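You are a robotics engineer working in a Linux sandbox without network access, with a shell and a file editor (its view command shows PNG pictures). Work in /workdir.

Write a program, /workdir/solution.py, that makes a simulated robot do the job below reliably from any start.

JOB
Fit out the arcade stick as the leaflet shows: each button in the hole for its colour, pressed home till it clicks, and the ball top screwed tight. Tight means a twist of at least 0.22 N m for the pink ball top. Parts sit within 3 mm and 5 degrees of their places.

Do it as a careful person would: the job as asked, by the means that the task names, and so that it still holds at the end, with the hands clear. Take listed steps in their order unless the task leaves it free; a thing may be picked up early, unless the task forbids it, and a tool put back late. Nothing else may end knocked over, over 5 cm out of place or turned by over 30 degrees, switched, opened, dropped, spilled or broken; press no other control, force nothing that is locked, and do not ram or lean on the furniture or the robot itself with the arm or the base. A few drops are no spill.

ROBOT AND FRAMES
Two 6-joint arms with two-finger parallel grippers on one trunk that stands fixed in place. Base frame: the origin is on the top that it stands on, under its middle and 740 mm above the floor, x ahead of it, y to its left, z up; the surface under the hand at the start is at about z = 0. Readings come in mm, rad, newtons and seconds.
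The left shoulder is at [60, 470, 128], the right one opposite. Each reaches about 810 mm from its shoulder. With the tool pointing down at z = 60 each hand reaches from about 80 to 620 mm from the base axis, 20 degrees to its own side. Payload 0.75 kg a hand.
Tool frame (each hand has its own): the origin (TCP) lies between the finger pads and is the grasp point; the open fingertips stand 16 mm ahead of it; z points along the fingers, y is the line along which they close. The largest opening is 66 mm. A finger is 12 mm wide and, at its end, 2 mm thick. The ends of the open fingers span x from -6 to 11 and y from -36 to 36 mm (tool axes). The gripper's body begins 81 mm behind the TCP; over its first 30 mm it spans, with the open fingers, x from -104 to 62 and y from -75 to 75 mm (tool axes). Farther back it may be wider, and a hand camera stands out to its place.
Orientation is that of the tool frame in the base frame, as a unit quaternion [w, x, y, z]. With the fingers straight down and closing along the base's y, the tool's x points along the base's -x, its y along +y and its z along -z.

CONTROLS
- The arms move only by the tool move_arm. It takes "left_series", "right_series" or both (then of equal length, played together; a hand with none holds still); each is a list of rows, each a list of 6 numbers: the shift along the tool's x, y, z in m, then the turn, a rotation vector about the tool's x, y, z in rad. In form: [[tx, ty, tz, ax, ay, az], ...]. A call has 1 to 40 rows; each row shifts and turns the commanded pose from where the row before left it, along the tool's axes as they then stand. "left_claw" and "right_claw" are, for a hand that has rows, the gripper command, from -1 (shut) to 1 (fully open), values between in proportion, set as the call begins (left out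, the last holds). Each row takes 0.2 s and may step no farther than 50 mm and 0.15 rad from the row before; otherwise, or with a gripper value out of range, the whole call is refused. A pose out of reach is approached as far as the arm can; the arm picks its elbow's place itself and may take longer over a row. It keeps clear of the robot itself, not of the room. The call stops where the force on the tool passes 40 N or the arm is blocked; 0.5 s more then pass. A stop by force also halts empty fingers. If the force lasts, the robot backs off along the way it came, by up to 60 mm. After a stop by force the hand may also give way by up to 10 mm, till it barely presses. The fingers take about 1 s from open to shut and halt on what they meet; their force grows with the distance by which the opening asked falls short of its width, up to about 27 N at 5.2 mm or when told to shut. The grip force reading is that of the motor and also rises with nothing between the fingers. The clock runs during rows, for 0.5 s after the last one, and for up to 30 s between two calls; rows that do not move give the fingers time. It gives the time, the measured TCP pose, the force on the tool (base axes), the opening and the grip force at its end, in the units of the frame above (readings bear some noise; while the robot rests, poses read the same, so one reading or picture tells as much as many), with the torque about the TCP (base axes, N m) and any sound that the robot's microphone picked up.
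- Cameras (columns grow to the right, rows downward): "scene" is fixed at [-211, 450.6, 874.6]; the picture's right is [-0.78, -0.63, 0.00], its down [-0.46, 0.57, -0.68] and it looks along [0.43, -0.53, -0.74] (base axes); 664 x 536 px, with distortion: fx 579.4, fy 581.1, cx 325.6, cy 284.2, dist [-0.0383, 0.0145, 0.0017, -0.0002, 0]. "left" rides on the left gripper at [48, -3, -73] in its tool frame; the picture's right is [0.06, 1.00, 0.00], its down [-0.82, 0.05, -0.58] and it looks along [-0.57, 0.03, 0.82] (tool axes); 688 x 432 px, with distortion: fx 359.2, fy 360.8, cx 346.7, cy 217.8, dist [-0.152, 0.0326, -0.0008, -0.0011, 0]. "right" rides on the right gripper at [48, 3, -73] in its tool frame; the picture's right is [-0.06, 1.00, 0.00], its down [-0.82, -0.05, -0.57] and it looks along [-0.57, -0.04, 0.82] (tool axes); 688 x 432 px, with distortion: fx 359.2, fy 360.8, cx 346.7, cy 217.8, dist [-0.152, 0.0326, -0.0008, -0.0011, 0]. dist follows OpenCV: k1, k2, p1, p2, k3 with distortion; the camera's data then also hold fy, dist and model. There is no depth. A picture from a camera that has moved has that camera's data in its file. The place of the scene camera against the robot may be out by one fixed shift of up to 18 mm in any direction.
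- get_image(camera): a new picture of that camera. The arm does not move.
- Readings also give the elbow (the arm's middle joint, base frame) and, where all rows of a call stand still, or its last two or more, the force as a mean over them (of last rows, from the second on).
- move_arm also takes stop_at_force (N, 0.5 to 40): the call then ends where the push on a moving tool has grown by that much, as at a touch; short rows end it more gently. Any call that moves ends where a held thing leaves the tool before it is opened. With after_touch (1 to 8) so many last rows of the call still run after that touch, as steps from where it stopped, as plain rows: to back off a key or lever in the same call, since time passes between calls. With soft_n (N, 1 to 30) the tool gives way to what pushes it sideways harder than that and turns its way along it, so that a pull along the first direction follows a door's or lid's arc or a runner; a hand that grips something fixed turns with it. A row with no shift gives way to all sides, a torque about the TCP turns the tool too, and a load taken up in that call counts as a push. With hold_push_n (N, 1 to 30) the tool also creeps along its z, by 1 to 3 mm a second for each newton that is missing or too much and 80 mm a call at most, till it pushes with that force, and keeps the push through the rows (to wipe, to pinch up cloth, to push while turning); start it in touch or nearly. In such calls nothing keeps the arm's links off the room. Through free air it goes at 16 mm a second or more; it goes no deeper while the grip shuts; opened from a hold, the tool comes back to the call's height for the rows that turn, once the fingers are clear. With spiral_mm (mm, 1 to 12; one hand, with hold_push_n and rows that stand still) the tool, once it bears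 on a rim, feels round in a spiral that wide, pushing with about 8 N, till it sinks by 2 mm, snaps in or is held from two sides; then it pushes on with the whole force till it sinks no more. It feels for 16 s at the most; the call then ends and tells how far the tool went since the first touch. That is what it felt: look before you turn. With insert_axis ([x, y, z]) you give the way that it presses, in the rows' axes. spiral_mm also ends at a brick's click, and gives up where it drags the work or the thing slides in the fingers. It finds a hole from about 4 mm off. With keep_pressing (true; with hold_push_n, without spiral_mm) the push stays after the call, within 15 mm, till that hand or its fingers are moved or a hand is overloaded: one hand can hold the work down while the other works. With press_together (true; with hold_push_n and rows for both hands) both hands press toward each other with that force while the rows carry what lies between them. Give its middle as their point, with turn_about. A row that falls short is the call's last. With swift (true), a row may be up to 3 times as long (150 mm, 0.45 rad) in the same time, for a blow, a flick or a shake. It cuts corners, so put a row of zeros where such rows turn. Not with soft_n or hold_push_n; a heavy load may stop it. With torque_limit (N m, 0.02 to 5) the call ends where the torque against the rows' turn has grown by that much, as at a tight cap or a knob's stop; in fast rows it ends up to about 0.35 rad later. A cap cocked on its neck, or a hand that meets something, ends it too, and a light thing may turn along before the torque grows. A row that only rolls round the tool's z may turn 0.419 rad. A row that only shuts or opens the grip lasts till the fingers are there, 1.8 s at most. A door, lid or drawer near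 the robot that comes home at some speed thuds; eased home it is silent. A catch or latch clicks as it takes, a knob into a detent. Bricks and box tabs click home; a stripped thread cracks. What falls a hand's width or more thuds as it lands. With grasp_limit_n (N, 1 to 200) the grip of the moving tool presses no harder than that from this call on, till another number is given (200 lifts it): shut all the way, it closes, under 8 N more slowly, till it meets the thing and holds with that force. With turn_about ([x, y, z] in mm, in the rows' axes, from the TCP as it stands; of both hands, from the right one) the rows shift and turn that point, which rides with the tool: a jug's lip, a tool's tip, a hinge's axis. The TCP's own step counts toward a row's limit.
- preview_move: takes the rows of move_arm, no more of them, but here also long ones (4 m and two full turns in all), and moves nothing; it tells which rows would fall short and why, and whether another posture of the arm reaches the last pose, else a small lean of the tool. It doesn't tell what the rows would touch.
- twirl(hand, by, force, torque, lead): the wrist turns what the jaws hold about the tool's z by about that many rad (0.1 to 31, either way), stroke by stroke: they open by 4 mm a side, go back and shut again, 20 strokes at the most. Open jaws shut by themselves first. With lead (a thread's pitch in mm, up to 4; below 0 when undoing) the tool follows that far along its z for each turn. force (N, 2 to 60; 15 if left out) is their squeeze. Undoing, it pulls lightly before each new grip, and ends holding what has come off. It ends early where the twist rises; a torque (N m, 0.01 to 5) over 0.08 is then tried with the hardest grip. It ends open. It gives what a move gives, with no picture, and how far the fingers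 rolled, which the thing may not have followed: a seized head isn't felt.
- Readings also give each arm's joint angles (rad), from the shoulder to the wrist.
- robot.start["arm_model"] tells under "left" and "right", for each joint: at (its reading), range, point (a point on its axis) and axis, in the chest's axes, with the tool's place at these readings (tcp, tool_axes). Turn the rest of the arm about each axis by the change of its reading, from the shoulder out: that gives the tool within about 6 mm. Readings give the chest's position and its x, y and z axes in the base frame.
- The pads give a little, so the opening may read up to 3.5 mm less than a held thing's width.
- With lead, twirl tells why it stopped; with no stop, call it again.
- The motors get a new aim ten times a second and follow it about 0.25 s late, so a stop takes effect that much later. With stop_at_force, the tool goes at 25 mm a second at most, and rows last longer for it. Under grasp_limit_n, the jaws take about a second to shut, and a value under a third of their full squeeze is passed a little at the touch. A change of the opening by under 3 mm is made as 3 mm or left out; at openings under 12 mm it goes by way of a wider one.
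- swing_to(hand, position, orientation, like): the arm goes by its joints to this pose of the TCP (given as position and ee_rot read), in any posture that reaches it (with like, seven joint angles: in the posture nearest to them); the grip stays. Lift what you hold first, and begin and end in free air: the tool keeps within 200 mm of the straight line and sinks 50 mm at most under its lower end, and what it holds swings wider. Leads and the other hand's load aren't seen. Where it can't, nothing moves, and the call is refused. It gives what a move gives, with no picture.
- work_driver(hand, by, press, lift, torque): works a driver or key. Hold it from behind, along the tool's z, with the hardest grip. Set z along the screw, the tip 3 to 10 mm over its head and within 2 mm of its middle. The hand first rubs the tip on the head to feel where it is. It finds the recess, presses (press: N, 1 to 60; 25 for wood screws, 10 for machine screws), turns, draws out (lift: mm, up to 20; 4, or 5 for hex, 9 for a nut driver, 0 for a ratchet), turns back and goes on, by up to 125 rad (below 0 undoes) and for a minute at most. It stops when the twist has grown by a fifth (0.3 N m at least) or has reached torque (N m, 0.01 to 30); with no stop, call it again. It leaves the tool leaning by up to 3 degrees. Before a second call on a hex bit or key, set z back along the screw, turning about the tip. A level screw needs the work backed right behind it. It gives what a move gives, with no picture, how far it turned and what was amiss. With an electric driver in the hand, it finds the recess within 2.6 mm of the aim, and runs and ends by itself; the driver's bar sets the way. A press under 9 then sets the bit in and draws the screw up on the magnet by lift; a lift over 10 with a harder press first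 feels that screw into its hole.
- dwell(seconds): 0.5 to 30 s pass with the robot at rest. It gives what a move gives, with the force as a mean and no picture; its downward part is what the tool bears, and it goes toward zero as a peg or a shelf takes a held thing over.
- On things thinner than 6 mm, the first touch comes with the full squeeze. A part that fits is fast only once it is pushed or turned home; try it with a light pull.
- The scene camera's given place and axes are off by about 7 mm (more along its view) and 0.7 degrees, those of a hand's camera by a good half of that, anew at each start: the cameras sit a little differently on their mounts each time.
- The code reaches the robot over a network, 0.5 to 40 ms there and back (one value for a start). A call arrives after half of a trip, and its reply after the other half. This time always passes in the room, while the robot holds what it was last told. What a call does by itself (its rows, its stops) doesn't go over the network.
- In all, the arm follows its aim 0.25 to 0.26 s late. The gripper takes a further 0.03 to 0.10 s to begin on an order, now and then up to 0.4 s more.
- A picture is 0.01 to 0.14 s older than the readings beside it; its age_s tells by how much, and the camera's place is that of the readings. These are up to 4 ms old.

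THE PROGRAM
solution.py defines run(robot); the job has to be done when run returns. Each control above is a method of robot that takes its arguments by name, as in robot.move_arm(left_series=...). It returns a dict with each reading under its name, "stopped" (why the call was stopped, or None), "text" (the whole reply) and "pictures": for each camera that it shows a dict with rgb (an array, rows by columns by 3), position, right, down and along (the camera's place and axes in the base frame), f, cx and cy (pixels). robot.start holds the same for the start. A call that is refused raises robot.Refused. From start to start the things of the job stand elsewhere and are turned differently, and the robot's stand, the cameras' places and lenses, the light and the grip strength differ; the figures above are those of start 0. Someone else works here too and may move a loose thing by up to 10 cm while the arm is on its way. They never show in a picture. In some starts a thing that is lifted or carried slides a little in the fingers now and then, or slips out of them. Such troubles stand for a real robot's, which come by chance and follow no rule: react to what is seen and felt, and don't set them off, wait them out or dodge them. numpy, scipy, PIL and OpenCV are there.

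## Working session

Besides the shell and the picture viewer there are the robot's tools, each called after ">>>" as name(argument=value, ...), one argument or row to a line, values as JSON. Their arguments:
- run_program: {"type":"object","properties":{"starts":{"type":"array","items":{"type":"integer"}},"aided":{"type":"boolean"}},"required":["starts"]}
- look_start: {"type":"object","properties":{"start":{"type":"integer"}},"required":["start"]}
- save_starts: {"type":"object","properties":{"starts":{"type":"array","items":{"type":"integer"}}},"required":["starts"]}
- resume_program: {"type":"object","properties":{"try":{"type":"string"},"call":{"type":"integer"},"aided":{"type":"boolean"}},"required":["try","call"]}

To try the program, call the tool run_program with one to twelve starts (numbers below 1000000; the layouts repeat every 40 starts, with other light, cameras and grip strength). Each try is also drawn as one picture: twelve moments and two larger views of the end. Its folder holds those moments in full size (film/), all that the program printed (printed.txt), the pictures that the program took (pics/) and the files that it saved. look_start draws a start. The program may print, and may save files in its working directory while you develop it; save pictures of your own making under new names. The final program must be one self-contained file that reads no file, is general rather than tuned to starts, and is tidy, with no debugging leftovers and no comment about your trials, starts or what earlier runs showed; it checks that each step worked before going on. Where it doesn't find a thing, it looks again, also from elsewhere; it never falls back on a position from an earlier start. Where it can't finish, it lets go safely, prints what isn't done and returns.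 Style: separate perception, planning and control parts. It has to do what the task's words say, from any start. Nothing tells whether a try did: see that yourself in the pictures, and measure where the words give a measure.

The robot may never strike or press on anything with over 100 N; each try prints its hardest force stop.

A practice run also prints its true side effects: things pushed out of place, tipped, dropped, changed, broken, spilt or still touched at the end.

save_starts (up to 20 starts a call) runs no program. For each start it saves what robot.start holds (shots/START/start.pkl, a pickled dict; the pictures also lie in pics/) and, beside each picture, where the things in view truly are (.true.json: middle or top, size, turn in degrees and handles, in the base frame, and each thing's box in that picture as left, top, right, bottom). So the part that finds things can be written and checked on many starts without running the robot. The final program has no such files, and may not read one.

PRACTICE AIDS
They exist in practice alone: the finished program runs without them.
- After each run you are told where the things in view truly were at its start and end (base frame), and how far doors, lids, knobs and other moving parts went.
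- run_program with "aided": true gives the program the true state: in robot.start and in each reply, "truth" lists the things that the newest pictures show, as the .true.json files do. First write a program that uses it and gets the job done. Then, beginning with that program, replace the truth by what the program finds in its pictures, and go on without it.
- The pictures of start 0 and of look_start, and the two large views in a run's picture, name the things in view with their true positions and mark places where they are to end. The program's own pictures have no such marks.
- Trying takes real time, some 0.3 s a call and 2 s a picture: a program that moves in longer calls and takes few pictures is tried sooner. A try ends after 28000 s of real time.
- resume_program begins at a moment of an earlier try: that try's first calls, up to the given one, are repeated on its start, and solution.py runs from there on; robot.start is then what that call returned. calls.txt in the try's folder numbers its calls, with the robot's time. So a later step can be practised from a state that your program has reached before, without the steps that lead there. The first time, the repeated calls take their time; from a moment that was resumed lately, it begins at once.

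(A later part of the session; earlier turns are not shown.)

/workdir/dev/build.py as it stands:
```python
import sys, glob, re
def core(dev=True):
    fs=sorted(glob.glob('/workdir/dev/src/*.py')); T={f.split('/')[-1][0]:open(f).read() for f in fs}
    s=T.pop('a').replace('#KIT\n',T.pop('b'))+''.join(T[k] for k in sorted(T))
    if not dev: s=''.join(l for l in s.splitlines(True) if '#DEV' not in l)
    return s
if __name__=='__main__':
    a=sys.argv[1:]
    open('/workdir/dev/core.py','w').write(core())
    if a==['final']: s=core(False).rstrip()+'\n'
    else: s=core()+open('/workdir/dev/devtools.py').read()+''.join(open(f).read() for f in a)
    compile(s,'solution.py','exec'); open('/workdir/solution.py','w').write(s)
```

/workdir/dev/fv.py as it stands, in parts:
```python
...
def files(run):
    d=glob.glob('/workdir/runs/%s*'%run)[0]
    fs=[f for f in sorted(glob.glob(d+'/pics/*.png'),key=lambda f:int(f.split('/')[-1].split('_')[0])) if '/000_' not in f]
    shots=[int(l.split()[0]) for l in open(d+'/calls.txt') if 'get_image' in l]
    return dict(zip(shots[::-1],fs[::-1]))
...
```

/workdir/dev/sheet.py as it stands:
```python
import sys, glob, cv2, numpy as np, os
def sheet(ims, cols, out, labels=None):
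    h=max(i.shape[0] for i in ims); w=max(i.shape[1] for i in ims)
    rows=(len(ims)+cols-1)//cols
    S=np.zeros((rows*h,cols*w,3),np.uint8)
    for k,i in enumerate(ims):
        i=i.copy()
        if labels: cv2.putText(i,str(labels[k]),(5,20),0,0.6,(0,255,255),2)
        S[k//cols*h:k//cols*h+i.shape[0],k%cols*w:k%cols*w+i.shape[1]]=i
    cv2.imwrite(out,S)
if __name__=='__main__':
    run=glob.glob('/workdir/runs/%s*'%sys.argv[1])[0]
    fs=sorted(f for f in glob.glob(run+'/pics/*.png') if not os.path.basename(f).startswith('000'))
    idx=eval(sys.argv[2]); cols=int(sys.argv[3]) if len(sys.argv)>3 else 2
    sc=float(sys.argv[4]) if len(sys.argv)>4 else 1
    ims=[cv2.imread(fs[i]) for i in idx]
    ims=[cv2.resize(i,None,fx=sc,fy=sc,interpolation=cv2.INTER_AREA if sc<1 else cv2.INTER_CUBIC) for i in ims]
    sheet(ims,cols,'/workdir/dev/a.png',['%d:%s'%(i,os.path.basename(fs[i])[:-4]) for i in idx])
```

```bash
cd /workdir && for s in 225 231 234 235; do echo "== $s"; grep -B6 -A7 "^Trouble" runs/046_start$s/log.txt | cut -c1-190; done; grep -h "^Trouble" runs/04[0-6]*/printed.txt | sed 's/the \(small \)\?[a-z]* button/BTN/' | cut -c1-80 | sort | uniq -c | sort -rn
```

```text
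== 225
[50 115s] over button [-0.43 -0.07  6.77]
[51 116s]    << heard: snap
[51 116s] press 12 [-1.32 -1.37 -0.29] [ 0.9  3.6 22.5] 1
[52 118s] ROUTE small orange button 1 right 20.0 None
[54 124s] hover small orange button [242.6 141.7   5.5] q0.94 moved [-1.53 -0.21 -0.74]
[55 128s] down [ 4.01 -0.14  4.88]
Trouble: the fingers did not get down beside the small orange button
[55 128s] ROUTE small orange button 1 right 20.0 None
[57 130s] hover small orange button [242.8 141.6   5.4] q0.93 moved [ 0.16 -0.11 -0.15]
[58 134s] down [ 0.05 -0.65 -0.28]
[59 135s] gripped 25.7
[61 140s] carried in hand [ 9.56 -0.08 29.86] [-18.27   0.12] q 0.95 gap 25.7
[65 146s] line up [ 0.48 -0.51  0.98] tilt 0.1 in hand [ 9.96 -0.13 29.57] [-18.45   0.2 ] q 0.89 (234, 236)
[67 151s] sunk [ 0.34  0.71 -6.74] tilt 2.3 in hand [10.7  -0.16 29.36] [-20.26   0.39] q 0.91 (210, 216) [ 3.4  5.7 -0.4]
== 231
[125 259s] press 12 [-0.4  -0.6  -0.43] [ 3.8  2.6 18.6] 1
[126 260s] ROUTE red button 3 right 0.0 None
[128 267s] hover red button [ 223.4 -372.9    5.4] q0.93 moved [1.54 5.92 2.05]
[129 271s] down [-1.    2.78 -2.96]
[130 273s] again [-0.49  1.83 -1.01]
[131 274s] gripped 0.0
Trouble: the fingers missed the red button
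[132 276s] ROUTE red button 3 right 0.0 None
[134 281s] hover red button [ 298.5 -374.2    5.1] q0.91 moved [-1.44 -0.76  0.79]
[135 285s] down [ 1.04 -0.18  0.43]
[136 287s] gripped 31.9
[138 292s] carried in hand [ 1.21 -0.17 34.54] [0.61 0.31] q 0.95 gap 31.6
[142 298s] line up [ 0.45  0.22 -0.48] tilt 0.1 in hand [ 1.32 -0.13 34.34] [0.56 0.25] q 0.95 (212, 229)
[144 303s] sunk [ 0.42  0.12 -6.46] tilt 0.3 in hand [ 1.25 -0.17 34.38] [0.7  0.36] q 0.95 (199, 219) [0.2 1.2 0.8]
== 234
[153 300s]    << heard: snap
[153 300s] press 12 [ 0.08 -1.52  0.15] [-1.9 -6.1 10.8] 1
[154 301s] ROUTE blue button 6 right 10.0 None
[156 308s] hover blue button [ 220.6 -427.2    3. ] q0.96 moved [ 2.44 -4.04  2.2 ]
[157 312s] down [0.25 0.12 0.13]
[158 313s] gripped 0.0
Trouble: the fingers missed the blue button
[159 314s] ROUTE blue button 6 right 10.0 None
[161 321s] hover blue button [ 373.2 -280.5    3.6] q0.97 moved [ 0.59  0.88 -0.01]
[162 324s] down [ 0.15 -0.54 -0.09]
[163 325s] gripped 31.8
[165 330s] carried in hand [ 6.05 -0.13 30.17] [-10.03   0.16] q 0.96 gap 31.8
[168 337s]   missed by [ 0.79 -0.47  0.85]
[170 339s] line up [-1.01 -0.09 -0.07] tilt 0.3 in hand [ 6.1  -0.02 29.94] [-9.95 -0.01] q 0.94 (128, 136)
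== 235
[228 446s]    << heard: snap
[228 446s] press 12 [ 0.22 -0.62 -0.28] [ 2.3  3.  20.4] 1
[229 447s] ROUTE green button 10 right 0.0 None
[231 453s] hover green button [ 303.8 -278.     4.7] q0.94 moved [-3.9  -3.16 -2.06]
[232 457s] down [-0.77 -0.35 -0.38]
[233 459s] gripped 0.0
Trouble: the fingers missed the green button
[236 463s] survey right [ 300. -260.  210.] []
[238 467s] survey right [ 400. -260.  210.] []
[240 471s] survey right [ 300. -400.  210.] []
[242 476s] survey right [ 170. -260.  210.] [green button [ 220.6 -265.     4.2] q0.86]
[242 476s] ROUTE green button 10 right 0.0 None
[244 483s] hover green button [ 222.  -265.4    4.6] q0.89 moved [ 1.45 -0.41  0.38]
[245 487s] down [-0.92  0.1  -0.17]
     17 Trouble: the shaft sleeve is not where it was
      6 Trouble: the fingers missed the shaft sleeve
      6 Trouble: the fingers missed BTN
      6 Trouble: the dust washer is not in its place
      6 Trouble: test
      6 Trouble: BTN is not where it was
      3 Trouble: the dust washer has tipped in the fingers
      3 Trouble: BTN does not line up
      2 Trouble: the fingers did not get down beside BTN
      2 Trouble: the dust washer does not line up
      2 Trouble: BTN does not go in
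      1 Trouble: the right arm was stopped: stopped in row 1 (right hand): the held thin
      1 Trouble: the fingers did not get down beside the shaft sleeve
      1 Trouble: the case is not where it was
```

```bash
cd /workdir && python3 dev/build.py final && python3 dev/lint.py && cp solution.py dev/final_046.py && grep -n "DEV\|note(\|truth\|TRIED\|open(\|pickle\|traceback" solution.py; grep -n "print(" solution.py; md5sum solution.py
```

```text
2345 lines; long: []
unused ['run']
unknown set()
2327:                print("Trouble:", trouble)
2340:        print("Not done, as %s: %s." % (trouble, ", ".join(kind.name for kind, _ in steps)))
2342:        print("Not done: the hands could not be taken clear.")
2344:        print("Done: all buttons have clicked home and the ball top is tight.")
e6240dfc5a54f86149f73243e96a5353  solution.py
```

>>> run_program(
  starts=[237,238,239,240,241,242,243,244,245,246,247,248],
)

```text
start 237: the program ran to its end; ended at 768 s after 408 calls; force stops 0; side effects: none; picture: runs/047_start237/film.png
truly, at the start (base frame, mm): arcade stick case middle [273.0, -52.0, 44.0], turned -1.0 degrees; shaft sleeve middle [331.0, 168.0, 17.0], turned -79.0 degrees; dust washer middle [316.0, 241.0, 17.0], turned -79.0 degrees; red arcade button middle [309.0, -368.0, 18.0], turned 15.0 degrees; yellow arcade button middle [219.0, -306.0, 18.0], turned -89.0 degrees; green arcade button middle [370.0, -378.0, 18.0], turned -89.0 degrees; blue arcade button middle [222.0, -456.0, 18.0], turned -89.0 degrees; yellow arcade button middle [297.0, -455.0, 18.0], turned -89.0 degrees; blue arcade button middle [369.0, -303.0, 18.0], turned -89.0 degrees; red arcade button middle [220.0, -381.0, 18.0], turned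 -89.0 degrees; green arcade button middle [294.0, -305.0, 18.0], turned -89.0 degrees; small white button middle [218.0, 222.0, 18.0], turned -79.0 degrees; small orange button middle [233.0, 148.0, 18.0], turned -79.0 degrees; small white button middle [203.0, 295.0, 18.0], turned -79.0 degrees; pink ball top middle [301.0, 315.0, 20.0], turned -79.0 degrees; purple t-shirt middle [592.0, 438.0, 44.0], its own corners (two of the hem, then the upper outer ends) [[498.0, 430.0, 3.0], [602.0, 456.0, 2.0], [511.0, 309.0, 12.0], [523.0, 497.0, 1.0]], the middle of its top edge [702.0, 406.0, 5.0], 12% lying open
truly, at the end (base frame, mm): arcade stick case middle [272.0, -50.0, 44.0], turned -2.0 degrees; shaft sleeve middle [186.0, -56.0, 66.0], turned -113.0 degrees; dust washer middle [186.0, -56.0, 55.0], turned -111.0 degrees; red arcade button middle [260.0, -54.0, 48.0], turned 54.0 degrees; yellow arcade button middle [297.0, -42.0, 48.0], turned -76.0 degrees; green arcade button middle [334.0, -43.0, 48.0], turned -47.0 degrees; blue arcade button middle [296.0, -82.0, 48.0], turned -38.0 degrees; yellow arcade button middle [258.0, -94.0, 48.0], turned -33.0 degrees; blue arcade button middle [371.0, -52.0, 48.0], turned -66.0 degrees; red arcade button middle [333.0, -83.0, 48.0], turned -43.0 degrees; green arcade button middle [369.0, -92.0, 48.0], turned -74.0 degrees; small white button middle [299.0, 15.0, 48.0], turned -79.0 degrees; small orange button middle [336.0, 13.0, 48.0], turned -72.0 degrees; small white button middle [373.0, 12.0, 48.0], turned -70.0 degrees; pink ball top middle [187.0, -55.0, 95.0], turned -168.0 degrees; white button tray middle [311.0, -384.0, 6.0], turned -89.0 degrees
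Trouble: the fingers missed the red button
Done: all buttons have clicked home and the ball top is tight.

start 238: the program ran to its end; ended at 901 s after 458 calls; force stops 0; side effects: none; picture: runs/047_start238/film.png
truly, at the start (base frame, mm): arcade stick case middle [233.0, -74.0, 44.0], turned 160.0 degrees; shaft sleeve middle [303.0, 144.0, 17.0], turned -94.0 degrees; dust washer middle [308.0, 218.0, 17.0], turned -94.0 degrees; red arcade button middle [300.0, -355.0, 18.0], turned -90.0 degrees; yellow arcade button middle [225.0, -280.0, 18.0], turned -90.0 degrees; green arcade button middle [375.0, -355.0, 18.0], turned -90.0 degrees; blue arcade button middle [225.0, -430.0, 18.0], turned -90.0 degrees; yellow arcade button middle [300.0, -430.0, 18.0], turned -90.0 degrees; blue arcade button middle [375.0, -280.0, 18.0], turned -90.0 degrees; red arcade button middle [225.0, -355.0, 18.0], turned -90.0 degrees; green arcade button middle [300.0, -280.0, 18.0], turned -90.0 degrees; small white button middle [208.0, 225.0, 18.0], turned -94.0 degrees; small orange button middle [203.0, 150.0, 18.0], turned -94.0 degrees; small white button middle [213.0, 299.0, 18.0], turned -94.0 degrees; pink ball top middle [313.0, 293.0, 20.0], turned -94.0 degrees; white button tray middle [315.0, -360.0, 6.0], turned -90.0 degrees
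truly, at the end (base frame, mm): arcade stick case middle [235.0, -80.0, 44.0], turned 158.0 degrees; shaft sleeve middle [316.0, -104.0, 66.0], turned -123.0 degrees; dust washer middle [317.0, -105.0, 55.0], turned -117.0 degrees; red arcade button middle [189.0, -28.0, 48.0], turned -56.0 degrees; yellow arcade button middle [262.0, -43.0, 48.0], turned -48.0 degrees; green arcade button middle [174.0, -65.0, 48.0], turned -29.0 degrees; blue arcade button middle [223.0, -42.0, 48.0], turned -33.0 degrees; yellow arcade button middle [208.0, -79.0, 48.0], turned -13.0 degrees; blue arcade button middle [142.0, -45.0, 48.0], turned -46.0 degrees; red arcade button middle [247.0, -80.0, 48.0], turned -61.0 degrees; green arcade button middle [157.0, -8.0, 48.0], turned -50.0 degrees; small white button middle [187.0, -132.0, 48.0], turned -115.0 degrees; small orange button middle [152.0, -118.0, 48.0], turned -112.0 degrees; small white button middle [118.0, -104.0, 48.0], turned -121.0 degrees; pink ball top middle [316.0, -104.0, 95.0], turned 174.0 degrees; white button tray middle [315.0, -360.0, 6.0], turned -90.0 degrees
Trouble: the yellow button is not where it was
Done: all buttons have clicked home and the ball top is tight.

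start 239: the program ran to its end; ended at 794 s after 434 calls; force stops 0; side effects: none; picture: runs/047_start239/film.png
truly, at the start (base frame, mm): arcade stick case middle [275.0, -60.0, 44.0], turned -89.0 degrees; shaft sleeve middle [321.0, 170.0, 17.0], turned -98.0 degrees; dust washer middle [331.0, 245.0, 17.0], turned -98.0 degrees; red arcade button middle [279.0, -340.0, 18.0], turned -4.0 degrees; yellow arcade button middle [215.0, -287.0, 18.0], turned -89.0 degrees; green arcade button middle [365.0, -361.0, 18.0], turned -89.0 degrees; blue arcade button middle [216.0, -437.0, 18.0], turned -89.0 degrees; yellow arcade button middle [291.0, -437.0, 18.0], turned -89.0 degrees; blue arcade button middle [365.0, -286.0, 18.0], turned -89.0 degrees; red arcade button middle [215.0, -362.0, 18.0], turned -89.0 degrees; green arcade button middle [290.0, -287.0, 18.0], turned -89.0 degrees; small white button middle [232.0, 258.0, 18.0], turned -98.0 degrees; small orange button middle [222.0, 184.0, 18.0], turned -98.0 degrees; small white button middle [242.0, 332.0, 18.0], turned -98.0 degrees; pink ball top middle [341.0, 319.0, 20.0], turned -98.0 degrees; white button tray middle [305.0, -366.0, 6.0], turned -89.0 degrees
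truly, at the end (base frame, mm): arcade stick case middle [275.0, -60.0, 44.0], turned -89.0 degrees; shaft sleeve middle [266.0, 25.0, 66.0], turned -137.0 degrees; dust washer middle [266.0, 25.0, 55.0], turned -134.0 degrees; red arcade button middle [271.0, -48.0, 48.0], turned 31.0 degrees; yellow arcade button middle [231.0, -48.0, 48.0], turned -73.0 degrees; green arcade button middle [285.0, -122.0, 48.0], turned -47.0 degrees; blue arcade button middle [278.0, -159.0, 48.0], turned -46.0 degrees; yellow arcade button middle [284.0, -85.0, 48.0], turned -39.0 degrees; blue arcade button middle [244.0, -85.0, 48.0], turned -60.0 degrees; red arcade button middle [245.0, -122.0, 48.0], turned -61.0 degrees; green arcade button middle [238.0, -159.0, 48.0], turned -63.0 degrees; small white button middle [342.0, -158.0, 48.0], turned -123.0 degrees; small orange button middle [342.0, -121.0, 48.0], turned -109.0 degrees; small white button middle [341.0, -84.0, 48.0], turned -120.0 degrees; pink ball top middle [266.0, 25.0, 95.0], turned -179.0 degrees; white button tray middle [305.0, -366.0, 6.0], turned -89.0 degrees
Done: all buttons have clicked home and the ball top is tight.

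start 240: the program ran to its end; ended at 755 s after 406 calls; force stops 0; side effects: none; picture: runs/047_start240/film.png
truly, at the start (base frame, mm): arcade stick case middle [290.0, -51.0, 44.0], turned -90.0 degrees; shaft sleeve middle [303.0, 179.0, 17.0], turned -100.0 degrees; dust washer middle [316.0, 253.0, 17.0], turned -100.0 degrees; red arcade button middle [300.0, -355.0, 18.0], turned -90.0 degrees; yellow arcade button middle [225.0, -280.0, 18.0], turned -90.0 degrees; green arcade button middle [375.0, -355.0, 18.0], turned -90.0 degrees; blue arcade button middle [225.0, -430.0, 18.0], turned -90.0 degrees; yellow arcade button middle [300.0, -430.0, 18.0], turned -90.0 degrees; blue arcade button middle [375.0, -280.0, 18.0], turned -90.0 degrees; red arcade button middle [225.0, -355.0, 18.0], turned -90.0 degrees; green arcade button middle [300.0, -280.0, 18.0], turned -90.0 degrees; small white button middle [218.0, 271.0, 18.0], turned -100.0 degrees; small orange button middle [204.0, 197.0, 18.0], turned -100.0 degrees; small white button middle [231.0, 345.0, 18.0], turned -100.0 degrees; pink ball top middle [329.0, 327.0, 20.0], turned -100.0 degrees; purple t-shirt middle [592.0, 438.0, 44.0], its own corners (two of the hem, then the upper outer ends) [[498.0, 430.0, 3.0], [602.0, 456.0, 2.0], [511.0, 309.0, 12.0], [523.0, 497.0, 1.0]], the middle of its top edge [702.0, 406.0, 5.0], 12% lying open
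truly, at the end (base frame, mm): arcade stick case middle [289.0, -50.0, 44.0], turned -90.0 degrees; shaft sleeve middle [281.0, 35.0, 66.0], turned -126.0 degrees; dust washer middle [281.0, 34.0, 55.0], turned -126.0 degrees; red arcade button middle [259.0, -112.0, 48.0], turned -55.0 degrees; yellow arcade button middle [298.0, -75.0, 48.0], turned -86.0 degrees; green arcade button middle [299.0, -112.0, 48.0], turned -52.0 degrees; blue arcade button middle [258.0, -75.0, 48.0], turned -36.0 degrees; yellow arcade button middle [245.0, -38.0, 48.0], turned -34.0 degrees; blue arcade button middle [292.0, -149.0, 48.0], turned -70.0 degrees; red arcade button middle [285.0, -38.0, 48.0], turned -59.0 degrees; green arcade button middle [252.0, -149.0, 48.0], turned -65.0 degrees; small white button middle [355.0, -75.0, 48.0], turned -111.0 degrees; small orange button middle [356.0, -112.0, 48.0], turned -105.0 degrees; small white button middle [356.0, -149.0, 48.0], turned -136.0 degrees; pink ball top middle [281.0, 35.0, 95.0], turned 178.0 degrees; white button tray middle [315.0, -360.0, 6.0], turned -90.0 degrees
Done: all buttons have clicked home and the ball top is tight.

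start 241: the program ran to its end; ended at 778 s after 418 calls; force stops 0; side effects: none; picture: runs/047_start241/film.png
truly, at the start (base frame, mm): arcade stick case middle [257.0, -117.0, 44.0], turned -92.0 degrees; shaft sleeve middle [326.0, 108.0, 17.0], turned -95.0 degrees; dust washer middle [333.0, 183.0, 17.0], turned -95.0 degrees; red arcade button middle [296.0, -389.0, 18.0], turned 142.0 degrees; yellow arcade button middle [225.0, -330.0, 18.0], turned -90.0 degrees; green arcade button middle [375.0, -405.0, 18.0], turned -90.0 degrees; blue arcade button middle [225.0, -480.0, 18.0], turned -90.0 degrees; yellow arcade button middle [300.0, -480.0, 18.0], turned -90.0 degrees; blue arcade button middle [375.0, -330.0, 18.0], turned -90.0 degrees; red arcade button middle [225.0, -405.0, 18.0], turned -90.0 degrees; green arcade button middle [300.0, -330.0, 18.0], turned -90.0 degrees; small white button middle [234.0, 192.0, 18.0], turned -95.0 degrees; small orange button middle [227.0, 118.0, 18.0], turned -95.0 degrees; small white button middle [241.0, 267.0, 18.0], turned -95.0 degrees; pink ball top middle [340.0, 257.0, 20.0], turned -95.0 degrees; white button tray middle [315.0, -410.0, 6.0], turned -90.0 degrees
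truly, at the end (base frame, mm): arcade stick case middle [256.0, -115.0, 44.0], turned -92.0 degrees; shaft sleeve middle [251.0, -30.0, 66.0], turned -133.0 degrees; dust washer middle [252.0, -30.0, 55.0], turned -136.0 degrees; red arcade button middle [253.0, -103.0, 48.0], turned 166.0 degrees; yellow arcade button middle [265.0, -141.0, 48.0], turned -70.0 degrees; green arcade button middle [263.0, -178.0, 48.0], turned -46.0 degrees; blue arcade button middle [255.0, -214.0, 48.0], turned -34.0 degrees; yellow arcade button middle [213.0, -102.0, 48.0], turned -20.0 degrees; blue arcade button middle [225.0, -139.0, 48.0], turned -52.0 degrees; red arcade button middle [223.0, -176.0, 48.0], turned -52.0 degrees; green arcade button middle [215.0, -213.0, 48.0], turned -62.0 degrees; small white button middle [322.0, -143.0, 48.0], turned -136.0 degrees; small orange button middle [320.0, -180.0, 48.0], turned -121.0 degrees; small white button middle [319.0, -217.0, 48.0], turned -146.0 degrees; pink ball top middle [251.0, -30.0, 95.0], turned 177.0 degrees; white button tray middle [315.0, -410.0, 6.0], turned -90.0 degrees
Done: all buttons have clicked home and the ball top is tight.

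start 242: the program ran to its end; ended at 981 s after 503 calls; force stops 0; side effects: none; picture: runs/047_start242/film.png
truly, at the start (base frame, mm): arcade stick case middle [274.0, -66.0, 44.0], turned -95.0 degrees; shaft sleeve middle [341.0, 184.0, 17.0], turned -85.0 degrees; dust washer middle [334.0, 259.0, 17.0], turned -85.0 degrees; red arcade button middle [294.0, -381.0, 18.0], turned -89.0 degrees; yellow arcade button middle [218.0, -308.0, 18.0], turned -89.0 degrees; green arcade button middle [369.0, -380.0, 18.0], turned -89.0 degrees; blue arcade button middle [220.0, -458.0, 18.0], turned -89.0 degrees; yellow arcade button middle [295.0, -456.0, 18.0], turned -89.0 degrees; blue arcade button middle [368.0, -305.0, 18.0], turned -89.0 degrees; red arcade button middle [219.0, -383.0, 18.0], turned -89.0 degrees; green arcade button middle [293.0, -306.0, 18.0], turned -89.0 degrees; small white button middle [235.0, 250.0, 18.0], turned -85.0 degrees; small orange button middle [241.0, 175.0, 18.0], turned -85.0 degrees; small white button middle [228.0, 325.0, 18.0], turned -85.0 degrees; pink ball top middle [328.0, 334.0, 20.0], turned -85.0 degrees; purple t-shirt middle [592.0, 438.0, 44.0], its own corners (two of the hem, then the upper outer ends) [[498.0, 430.0, 3.0], [602.0, 456.0, 2.0], [511.0, 309.0, 12.0], [523.0, 497.0, 1.0]], the middle of its top edge [702.0, 406.0, 5.0], 12% lying open
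truly, at the end (base frame, mm): arcade stick case middle [270.0, -68.0, 44.0], turned -93.0 degrees; shaft sleeve middle [267.0, 18.0, 66.0], turned -112.0 degrees; dust washer middle [267.0, 17.0, 55.0], turned -111.0 degrees; red arcade button middle [267.0, -55.0, 48.0], turned -42.0 degrees; yellow arcade button middle [278.0, -93.0, 48.0], turned -72.0 degrees; green arcade button middle [227.0, -164.0, 48.0], turned -39.0 degrees; blue arcade button middle [267.0, -167.0, 48.0], turned -36.0 degrees; yellow arcade button middle [227.0, -53.0, 48.0], turned -23.0 degrees; blue arcade button middle [238.0, -91.0, 48.0], turned -53.0 degrees; red arcade button middle [236.0, -128.0, 48.0], turned -55.0 degrees; green arcade button middle [276.0, -130.0, 48.0], turned -63.0 degrees; small white button middle [331.0, -170.0, 48.0], turned -103.0 degrees; small orange button middle [333.0, -133.0, 48.0], turned -94.0 degrees; small white button middle [335.0, -96.0, 48.0], turned -110.0 degrees; pink ball top middle [267.0, 18.0, 95.0], turned -50.0 degrees; white button tray middle [309.0, -386.0, 6.0], turned -89.0 degrees
Trouble: the ball top does not go in
Done: all buttons have clicked home and the ball top is tight.

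start 243: the program ran to its end; ended at 791 s after 419 calls; force stops 0; side effects: none; picture: runs/047_start243/film.png
truly, at the start (base frame, mm): arcade stick case middle [281.0, -64.0, 44.0], turned -96.0 degrees; shaft sleeve middle [323.0, 162.0, 17.0], turned -94.0 degrees; dust washer middle [328.0, 237.0, 17.0], turned -94.0 degrees; red arcade button middle [300.0, -355.0, 18.0], turned -90.0 degrees; yellow arcade button middle [225.0, -280.0, 18.0], turned -90.0 degrees; green arcade button middle [375.0, -355.0, 18.0], turned -90.0 degrees; blue arcade button middle [225.0, -430.0, 18.0], turned -90.0 degrees; yellow arcade button middle [300.0, -430.0, 18.0], turned -90.0 degrees; blue arcade button middle [375.0, -280.0, 18.0], turned -90.0 degrees; red arcade button middle [225.0, -355.0, 18.0], turned -90.0 degrees; green arcade button middle [300.0, -280.0, 18.0], turned -90.0 degrees; small white button middle [228.0, 243.0, 18.0], turned -94.0 degrees; small orange button middle [223.0, 168.0, 18.0], turned -94.0 degrees; small white button middle [233.0, 318.0, 18.0], turned -94.0 degrees; pink ball top middle [333.0, 312.0, 20.0], turned -94.0 degrees; purple t-shirt middle [592.0, 438.0, 44.0], its own corners (two of the hem, then the upper outer ends) [[498.0, 430.0, 3.0], [602.0, 456.0, 2.0], [511.0, 309.0, 12.0], [523.0, 497.0, 1.0]], the middle of its top edge [702.0, 406.0, 5.0], 12% lying open
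truly, at the end (base frame, mm): arcade stick case middle [281.0, -64.0, 44.0], turned -96.0 degrees; shaft sleeve middle [281.0, 22.0, 66.0], turned -109.0 degrees; dust washer middle [281.0, 21.0, 55.0], turned -118.0 degrees; red arcade button middle [278.0, -52.0, 48.0], turned -56.0 degrees; yellow arcade button middle [287.0, -90.0, 48.0], turned -84.0 degrees; green arcade button middle [233.0, -159.0, 48.0], turned -47.0 degrees; blue arcade button middle [273.0, -163.0, 48.0], turned -45.0 degrees; yellow arcade button middle [238.0, -48.0, 48.0], turned -33.0 degrees; blue arcade button middle [247.0, -86.0, 48.0], turned -59.0 degrees; red arcade button middle [244.0, -123.0, 48.0], turned -61.0 degrees; green arcade button middle [284.0, -127.0, 48.0], turned -69.0 degrees; small white button middle [337.0, -169.0, 48.0], turned -110.0 degrees; small orange button middle [340.0, -132.0, 48.0], turned -118.0 degrees; small white button middle [344.0, -95.0, 48.0], turned -116.0 degrees; pink ball top middle [281.0, 21.0, 95.0], turned -176.0 degrees; white button tray middle [315.0, -360.0, 6.0], turned -90.0 degrees
Done: all buttons have clicked home and the ball top is tight.

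start 244: the program ran to its end; ended at 820 s after 429 calls; force stops 0; side effects: none; picture: runs/047_start244/film.png
truly, at the start (base frame, mm): arcade stick case middle [309.0, -57.0, 44.0], turned 85.0 degrees; shaft sleeve middle [340.0, 181.0, 17.0], turned -91.0 degrees; dust washer middle [341.0, 256.0, 17.0], turned -91.0 degrees; red arcade button middle [316.0, -369.0, 18.0], turned 135.0 degrees; yellow arcade button middle [225.0, -280.0, 18.0], turned -90.0 degrees; green arcade button middle [375.0, -355.0, 18.0], turned -90.0 degrees; blue arcade button middle [225.0, -430.0, 18.0], turned -90.0 degrees; yellow arcade button middle [300.0, -430.0, 18.0], turned -90.0 degrees; blue arcade button middle [375.0, -280.0, 18.0], turned -90.0 degrees; red arcade button middle [225.0, -355.0, 18.0], turned -90.0 degrees; green arcade button middle [300.0, -280.0, 18.0], turned -90.0 degrees; small white button middle [241.0, 258.0, 18.0], turned -91.0 degrees; small orange button middle [240.0, 183.0, 18.0], turned -91.0 degrees; small white button middle [243.0, 333.0, 18.0], turned -91.0 degrees; pink ball top middle [343.0, 331.0, 20.0], turned -91.0 degrees; white button tray middle [315.0, -360.0, 6.0], turned -90.0 degrees
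truly, at the end (base frame, mm): arcade stick case middle [307.0, -58.0, 44.0], turned 84.0 degrees; shaft sleeve middle [306.0, -144.0, 66.0], turned -156.0 degrees; dust washer middle [307.0, -144.0, 55.0], turned -151.0 degrees; red arcade button middle [345.0, 0.0, 48.0], turned 172.0 degrees; yellow arcade button middle [301.0, -33.0, 48.0], turned -80.0 degrees; green arcade button middle [305.0, 4.0, 48.0], turned -47.0 degrees; blue arcade button middle [341.0, -37.0, 48.0], turned -44.0 degrees; yellow arcade button middle [350.0, -75.0, 48.0], turned -48.0 degrees; blue arcade button middle [316.0, 40.0, 48.0], turned -61.0 degrees; red arcade button middle [310.0, -71.0, 48.0], turned -67.0 degrees; green arcade button middle [356.0, 36.0, 48.0], turned -81.0 degrees; small white button middle [252.0, 47.0, 48.0], turned -107.0 degrees; small orange button middle [248.0, 10.0, 48.0], turned -102.0 degrees; small white button middle [244.0, -26.0, 48.0], turned -126.0 degrees; pink ball top middle [306.0, -144.0, 95.0], turned 157.0 degrees; white button tray middle [315.0, -360.0, 6.0], turned -90.0 degrees
Done: all buttons have clicked home and the ball top is tight.

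start 245: the program ran to its end; ended at 790 s after 420 calls; force stops 0; side effects: none; picture: runs/047_start245/film.png
truly, at the start (base frame, mm): arcade stick case middle [278.0, -72.0, 44.0], turned -89.0 degrees; shaft sleeve middle [351.0, 175.0, 17.0], turned -85.0 degrees; dust washer middle [344.0, 250.0, 17.0], turned -85.0 degrees; red arcade button middle [355.0, -408.0, 18.0], turned 76.0 degrees; yellow arcade button middle [225.0, -280.0, 18.0], turned -90.0 degrees; green arcade button middle [375.0, -355.0, 18.0], turned -90.0 degrees; blue arcade button middle [225.0, -430.0, 18.0], turned -90.0 degrees; yellow arcade button middle [300.0, -430.0, 18.0], turned -90.0 degrees; blue arcade button middle [375.0, -280.0, 18.0], turned -90.0 degrees; red arcade button middle [225.0, -355.0, 18.0], turned -90.0 degrees; green arcade button middle [300.0, -280.0, 18.0], turned -90.0 degrees; small white button middle [245.0, 241.0, 18.0], turned -85.0 degrees; small orange button middle [251.0, 167.0, 18.0], turned -85.0 degrees; small white button middle [239.0, 316.0, 18.0], turned -85.0 degrees; pink ball top middle [338.0, 324.0, 20.0], turned -85.0 degrees; white button tray middle [315.0, -360.0, 6.0], turned -90.0 degrees
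truly, at the end (base frame, mm): arcade stick case middle [277.0, -71.0, 44.0], turned -89.0 degrees; shaft sleeve middle [268.0, 13.0, 66.0], turned -102.0 degrees; dust washer middle [268.0, 13.0, 55.0], turned -113.0 degrees; red arcade button middle [273.0, -59.0, 48.0], turned 115.0 degrees; yellow arcade button middle [233.0, -60.0, 48.0], turned -73.0 degrees; green arcade button middle [287.0, -133.0, 48.0], turned -54.0 degrees; blue arcade button middle [247.0, -97.0, 48.0], turned -38.0 degrees; yellow arcade button middle [287.0, -96.0, 48.0], turned -41.0 degrees; blue arcade button middle [281.0, -170.0, 48.0], turned -71.0 degrees; red arcade button middle [247.0, -134.0, 48.0], turned -63.0 degrees; green arcade button middle [241.0, -171.0, 48.0], turned -66.0 degrees; small white button middle [345.0, -169.0, 48.0], turned -106.0 degrees; small orange button middle [344.0, -132.0, 48.0], turned -97.0 degrees; small white button middle [344.0, -95.0, 48.0], turned -115.0 degrees; pink ball top middle [268.0, 14.0, 95.0], turned -159.0 degrees; white button tray middle [315.0, -360.0, 6.0], turned -90.0 degrees
Done: all buttons have clicked home and the ball top is tight.

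start 246: the program ran to its end; ended at 741 s after 395 calls; force stops 0; side effects: none; picture: runs/047_start246/film.png
truly, at the start (base frame, mm): arcade stick case middle [289.0, -59.0, 44.0], turned 15.0 degrees; shaft sleeve middle [350.0, 175.0, 17.0], turned -88.0 degrees; dust washer middle [347.0, 250.0, 17.0], turned -88.0 degrees; red arcade button middle [314.0, -383.0, 18.0], turned 132.0 degrees; yellow arcade button middle [220.0, -287.0, 18.0], turned -90.0 degrees; green arcade button middle [370.0, -362.0, 18.0], turned -90.0 degrees; blue arcade button middle [220.0, -437.0, 18.0], turned -90.0 degrees; yellow arcade button middle [295.0, -437.0, 18.0], turned -90.0 degrees; blue arcade button middle [370.0, -287.0, 18.0], turned -90.0 degrees; red arcade button middle [220.0, -362.0, 18.0], turned -90.0 degrees; green arcade button middle [295.0, -287.0, 18.0], turned -90.0 degrees; small white button middle [247.0, 246.0, 18.0], turned -88.0 degrees; small orange button middle [250.0, 171.0, 18.0], turned -88.0 degrees; small white button middle [244.0, 321.0, 18.0], turned -88.0 degrees; pink ball top middle [344.0, 325.0, 20.0], turned -88.0 degrees; white button tray middle [310.0, -367.0, 6.0], turned -90.0 degrees
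truly, at the end (base frame, mm): arcade stick case middle [288.0, -62.0, 44.0], turned 16.0 degrees; shaft sleeve middle [209.0, -93.0, 66.0], turned -131.0 degrees; dust washer middle [208.0, -93.0, 55.0], turned -126.0 degrees; red arcade button middle [356.0, -74.0, 48.0], turned 168.0 degrees; yellow arcade button middle [289.0, -107.0, 48.0], turned -81.0 degrees; green arcade button middle [394.0, -71.0, 48.0], turned -49.0 degrees; blue arcade button middle [383.0, -32.0, 48.0], turned -46.0 degrees; yellow arcade button middle [310.0, -46.0, 48.0], turned -66.0 degrees; blue arcade button middle [321.0, -84.0, 48.0], turned -66.0 degrees; red arcade button middle [278.0, -69.0, 48.0], turned -61.0 degrees; green arcade button middle [345.0, -36.0, 48.0], turned -66.0 degrees; small white button middle [365.0, 29.0, 48.0], turned -84.0 degrees; small orange button middle [330.0, 19.0, 48.0], turned -90.0 degrees; small white button middle [294.0, 9.0, 48.0], turned -113.0 degrees; pink ball top middle [209.0, -93.0, 95.0], turned -173.0 degrees; white button tray middle [310.0, -367.0, 6.0], turned -90.0 degrees
Done: all buttons have clicked home and the ball top is tight.

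start 247: the program ran to its end; ended at 789 s after 418 calls; force stops 0; side effects: none; picture: runs/047_start247/film.png
truly, at the start (base frame, mm): arcade stick case middle [233.0, -31.0, 44.0], turned -7.0 degrees; shaft sleeve middle [346.0, 167.0, 17.0], turned -88.0 degrees; dust washer middle [344.0, 242.0, 17.0], turned -88.0 degrees; red arcade button middle [268.0, -329.0, 18.0], turned -2.0 degrees; yellow arcade button middle [217.0, -273.0, 18.0], turned -88.0 degrees; green arcade button middle [369.0, -343.0, 18.0], turned -88.0 degrees; blue arcade button middle [221.0, -423.0, 18.0], turned -88.0 degrees; yellow arcade button middle [296.0, -420.0, 18.0], turned -88.0 degrees; blue arcade button middle [366.0, -268.0, 18.0], turned -88.0 degrees; red arcade button middle [219.0, -348.0, 18.0], turned -88.0 degrees; green arcade button middle [292.0, -271.0, 18.0], turned -88.0 degrees; small white button middle [244.0, 239.0, 18.0], turned -88.0 degrees; small orange button middle [246.0, 164.0, 18.0], turned -88.0 degrees; small white button middle [242.0, 314.0, 18.0], turned -88.0 degrees; pink ball top middle [342.0, 317.0, 20.0], turned -88.0 degrees; white button tray middle [309.0, -350.0, 6.0], turned -88.0 degrees
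truly, at the end (base frame, mm): arcade stick case middle [231.0, -27.0, 44.0], turned -9.0 degrees; shaft sleeve middle [146.0, -22.0, 66.0], turned -133.0 degrees; dust washer middle [145.0, -22.0, 55.0], turned -133.0 degrees; red arcade button middle [287.0, -68.0, 48.0], turned 25.0 degrees; yellow arcade button middle [257.0, -22.0, 48.0], turned -78.0 degrees; green arcade button middle [293.0, -28.0, 48.0], turned -50.0 degrees; blue arcade button middle [250.0, -62.0, 48.0], turned -41.0 degrees; yellow arcade button middle [212.0, -69.0, 48.0], turned -35.0 degrees; blue arcade button middle [329.0, -41.0, 48.0], turned -68.0 degrees; red arcade button middle [218.0, -29.0, 48.0], turned -58.0 degrees; green arcade button middle [322.0, -81.0, 48.0], turned -71.0 degrees; small white button middle [339.0, 22.0, 48.0], turned -93.0 degrees; small orange button middle [303.0, 28.0, 48.0], turned -92.0 degrees; small white button middle [266.0, 34.0, 48.0], turned -114.0 degrees; pink ball top middle [146.0, -21.0, 95.0], turned 158.0 degrees; white button tray middle [309.0, -350.0, 6.0], turned -88.0 degrees
Done: all buttons have clicked home and the ball top is tight.

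start 248: the program ran to its end; ended at 815 s after 430 calls; force stops 0; side effects: none; picture: runs/047_start248/film.png
truly, at the start (base frame, mm): arcade stick case middle [241.0, -62.0, 44.0], turned -167.0 degrees; shaft sleeve middle [311.0, 158.0, 17.0], turned -100.0 degrees; dust washer middle [324.0, 232.0, 17.0], turned -100.0 degrees; red arcade button middle [306.0, -335.0, 18.0], turned 111.0 degrees; yellow arcade button middle [225.0, -280.0, 18.0], turned -90.0 degrees; green arcade button middle [375.0, -355.0, 18.0], turned -90.0 degrees; blue arcade button middle [225.0, -430.0, 18.0], turned -90.0 degrees; yellow arcade button middle [300.0, -430.0, 18.0], turned -90.0 degrees; blue arcade button middle [375.0, -280.0, 18.0], turned -90.0 degrees; red arcade button middle [225.0, -355.0, 18.0], turned -90.0 degrees; green arcade button middle [300.0, -280.0, 18.0], turned -90.0 degrees; small white button middle [226.0, 250.0, 18.0], turned -100.0 degrees; small orange button middle [213.0, 176.0, 18.0], turned -100.0 degrees; small white button middle [239.0, 324.0, 18.0], turned -100.0 degrees; pink ball top middle [338.0, 306.0, 20.0], turned -100.0 degrees; purple t-shirt middle [592.0, 438.0, 44.0], its own corners (two of the hem, then the upper outer ends) [[498.0, 430.0, 3.0], [602.0, 456.0, 2.0], [511.0, 309.0, 12.0], [523.0, 497.0, 1.0]], the middle of its top edge [702.0, 406.0, 5.0], 12% lying open
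truly, at the end (base frame, mm): arcade stick case middle [241.0, -63.0, 44.0], turned -168.0 degrees; shaft sleeve middle [323.0, -37.0, 66.0], turned -122.0 degrees; dust washer middle [323.0, -37.0, 55.0], turned -122.0 degrees; red arcade button middle [252.0, -56.0, 48.0], turned 133.0 degrees; yellow arcade button middle [244.0, -17.0, 48.0], turned -79.0 degrees; green arcade button middle [136.0, -46.0, 48.0], turned -30.0 degrees; blue arcade button middle [145.0, -85.0, 48.0], turned -25.0 degrees; yellow arcade button middle [219.0, -77.0, 48.0], turned -33.0 degrees; blue arcade button middle [210.0, -38.0, 48.0], turned -51.0 degrees; red arcade button middle [174.0, -45.0, 48.0], turned -48.0 degrees; green arcade button middle [182.0, -84.0, 48.0], turned -55.0 degrees; small white button middle [231.0, -132.0, 48.0], turned -122.0 degrees; small orange button middle [194.0, -140.0, 48.0], turned -113.0 degrees; small white button middle [158.0, -148.0, 48.0], turned -137.0 degrees; pink ball top middle [323.0, -37.0, 95.0], turned 162.0 degrees; white button tray middle [315.0, -360.0, 6.0], turned -90.0 degrees
Done: all buttons have clicked home and the ball top is tight.
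```

```bash
cd /workdir && ls runs/047_start242 runs/047_start242/film | head -30; grep -n "" runs/047_start242/calls.txt | sed -n '1,2p;372,470p' | cut -c1-110 | awk 'NR<=2 || /get_image|stopp|claw/' | head -70; cat dev/fv.py
```

```text
runs/047_start242:
calls.txt
film
film.png
pics
printed.txt
solution.py

runs/047_start242/film:
00_0s.png
01_37s.png
02_77s.png
03_115s.png
04_167s.png
05_242s.png
06_303s.png
07_420s.png
08_588s.png
09_732s.png
10_860s.png
11_981s.png
1:1 5.1 s move_arm
2:2 5.1 s get_image
372:372 745.3 s get_image
379:379 763.8 s get_image
381:381 769.2 s get_image
383:383 774.6 s get_image
385:385 782.0 s get_image
390:390 793.3 s get_image
396:396 806.1 s get_image
401:401 816.2 s get_image
407:407 823.5 s get_image
411:411 831.2 s get_image
415:415 836.8 s get_image
417:417 840.8 s get_image
420:420 844.1 s get_image
422:422 847.2 s get_image
432:432 864.0 s get_image
441:441 878.5 s get_image
449:449 891.2 s get_image
456:456 901.5 s get_image
463:463 912.0 s get_image
470:470 926.8 s get_image
import sys,glob; sys.path.insert(0,'/workdir/dev')
import cv2
from sheet import sheet
def files(run):
    d=glob.glob('/workdir/runs/%s*'%run)[0]
    fs=[f for f in sorted(glob.glob(d+'/pics/*.png'),key=lambda f:int(f.split('/')[-1].split('_')[0])) if '/000_' not in f]
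    shots=[int(l.split()[0]) for l in open(d+'/calls.txt') if 'get_image' in l]
    return dict(zip(shots[::-1],fs[::-1]))
if __name__=='__main__':
    a=sys.argv; F=files(a[1]); ns=list(eval(a[2])); crop=eval(a[4]) if len(a)>4 else (0,688,0,432,0.7)
    sheet([cv2.resize(cv2.imread(F[n])[crop[2]:crop[3],crop[0]:crop[1]],None,fx=crop[4],fy=crop[4],interpolation=cv2.INTER_CUBIC if crop[4]>=1 else cv2.INTER_AREA) for n in ns],int(a[3]),'/workdir/dev/a.png',[str(n) for n in ns])
```

View /workdir/runs/047_start242/film.png

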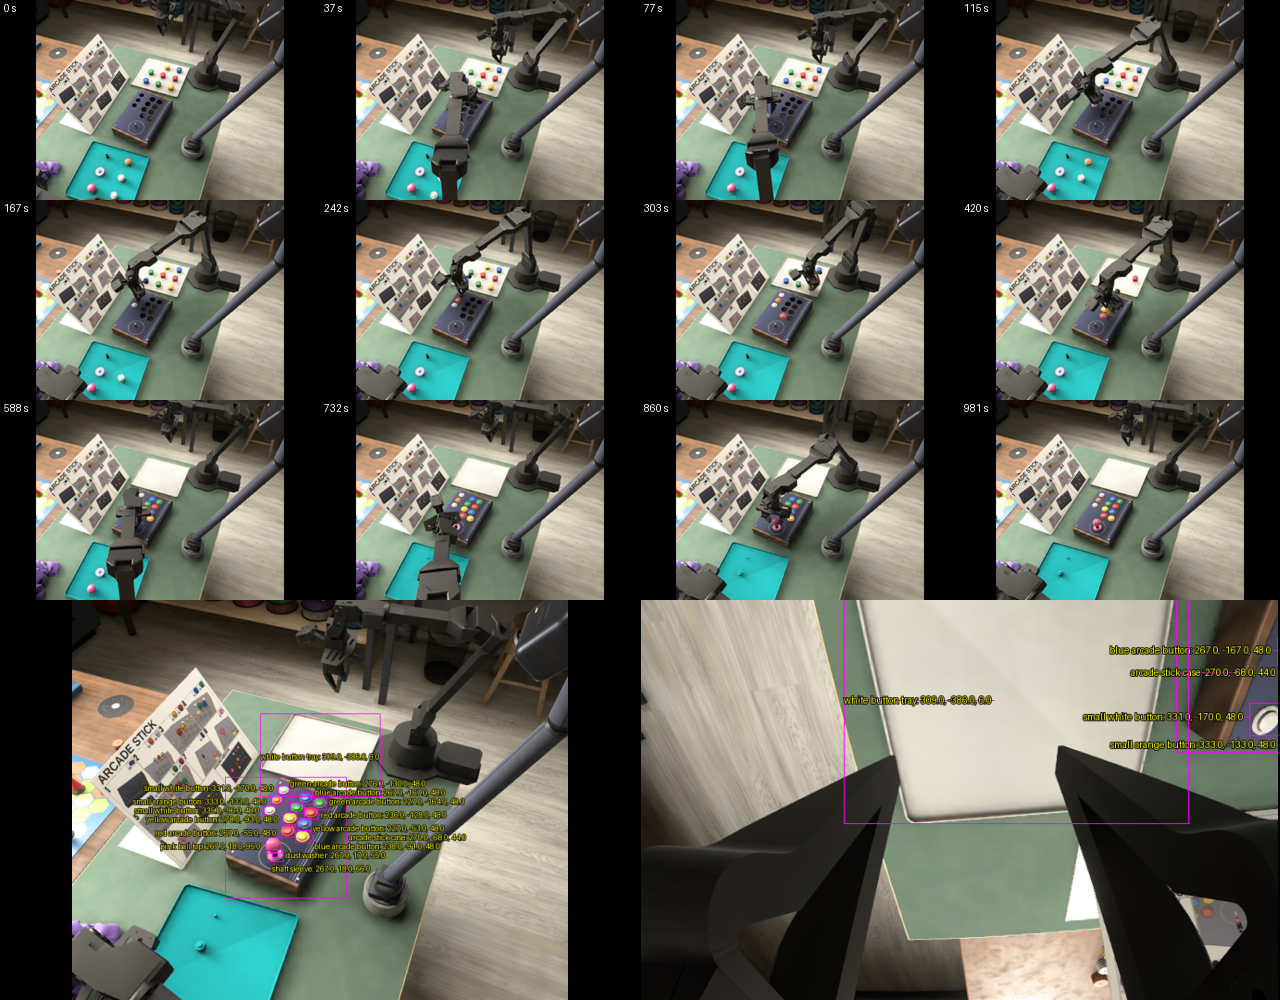

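```bash
cd /workdir && python3 - <<'EOF'
import sys; sys.path.insert(0,'dev')
from fv import *
F=files('047_start242'); ns=[n for n in sorted(F) if 325<=n<=417]; print(ns)
ns=ns[-20:]
sheet([cv2.resize(cv2.imread(F[n])[40:340,170:530],None,fx=0.8,fy=0.8,interpolation=cv2.INTER_AREA) for n in ns],5,'/workdir/dev/a.png',[str(n) for n in ns])
EOF
```

```text
[325, 329, 333, 335, 338, 340, 342, 346, 348, 351, 353, 356, 362, 364, 366, 368, 372, 379, 381, 383, 385, 390, 396, 401, 407, 411, 415, 417]
```

View /workdir/dev/a.png

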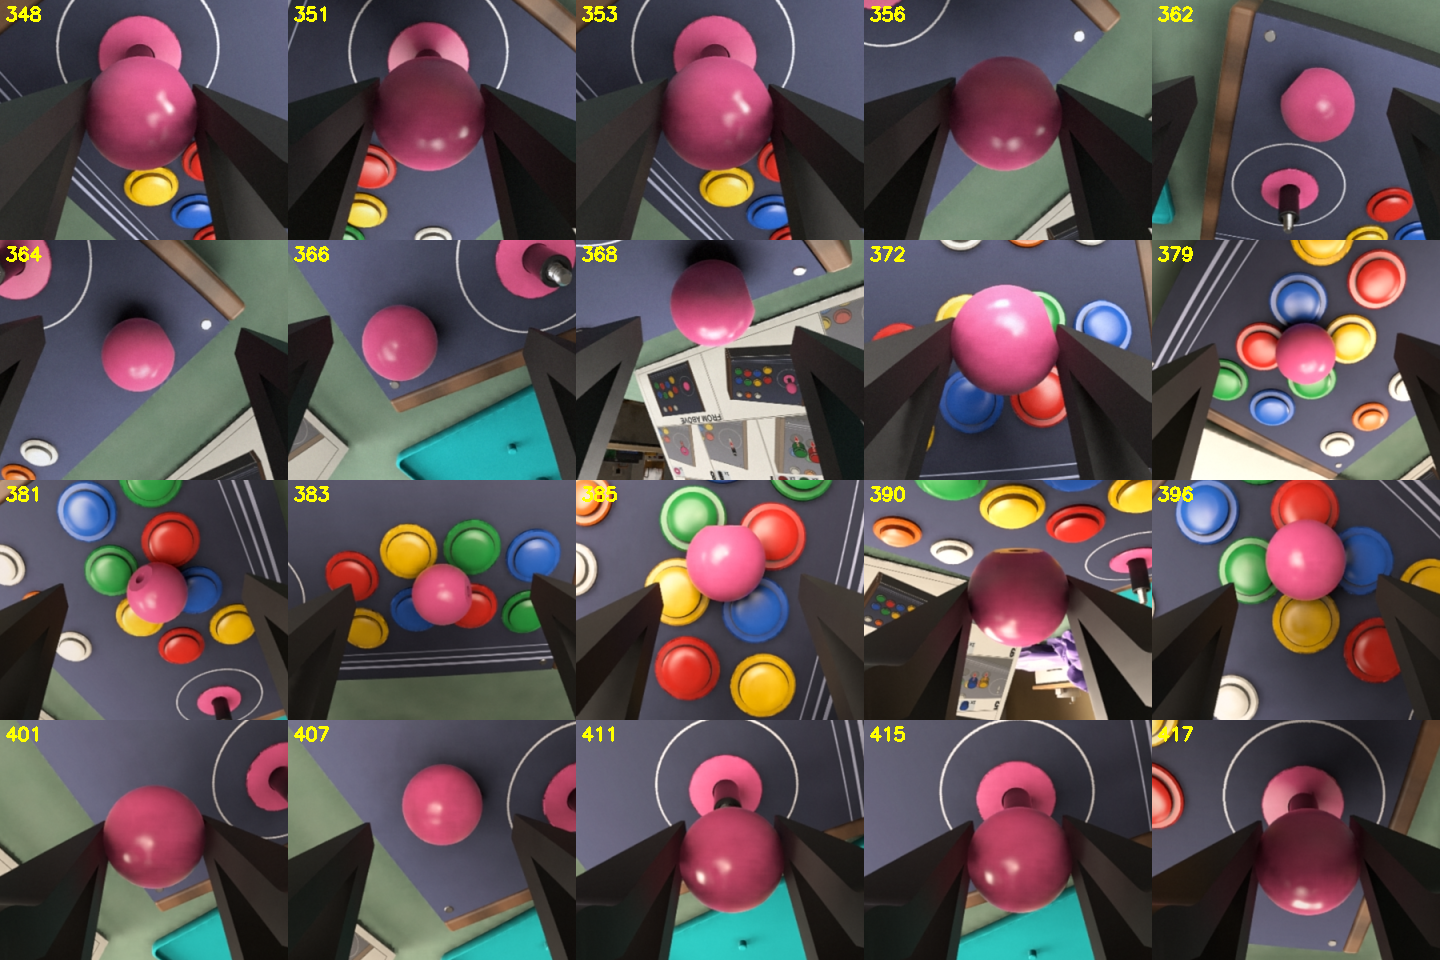

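```bash
cd /workdir/dev && cat e10.py && echo ---- && cat e17.py | head -60
```

```text
_run=run
def run(robot):
    import contextlib, io
    out=io.StringIO()
    with contextlib.redirect_stdout(out):
        try:
            _run(robot); truth(JOB[0])
        except Exception: traceback.print_exc(file=sys.stdout)
    save_log(); open('log.txt','w').write(out.getvalue())
    print('\n'.join(l[:110] for l in out.getvalue().split('\n') if l.startswith(('Trouble','Done','Not done','Traceback'))))
----
_run=run
SEED=0
DROPS=lambda rng:[BALL_TOP,[SHAFT_SLEEVE,DUST_WASHER,RED,WHITE,BLUE][rng.integers(5)]]
_carry_to=Job.carry_to
def run(robot):
    """the whole job, with some parts let go on their way"""
    rng=np.random.default_rng(int(robot.start['right_position'][0]*10)+SEED); todo=list(DROPS(rng))
    def carry_to(J,arm,seat):
        held=J.bench.held[arm.hand]
        if held.kind in todo:
            todo.remove(held.kind)
            here=arm.tool[:3,3]; at=here+rng.uniform(0.0,0.9)*(carry(J.bench.case,seat)-here); at[2]=J.planner.cruising_height()+rng.uniform(5,25)
            lean=rng.choice([0.0,0.75]) if held.kind is not BALL_TOP else 0.9
            J.travel(arm,J.planner.within_reach(arm.hand,pose(pointing_down(arm.chain.outward(at)+rng.uniform(-.5,.5),lean),at),0.93))
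            arm.grip(60); arm.grip(0)
            note('=== DROPPED',held.kind.name); truth(J,held.kind.name.split()[-2])
            raise Stopped('dropped')
        return _carry_to(J,arm,seat)
    Job.carry_to=carry_to
    try:
        _run(robot); truth(JOB[0])
    except Exception: traceback.print_exc(file=sys.stdout)
    finally: save_log(); print(' '*2100+'.')
```

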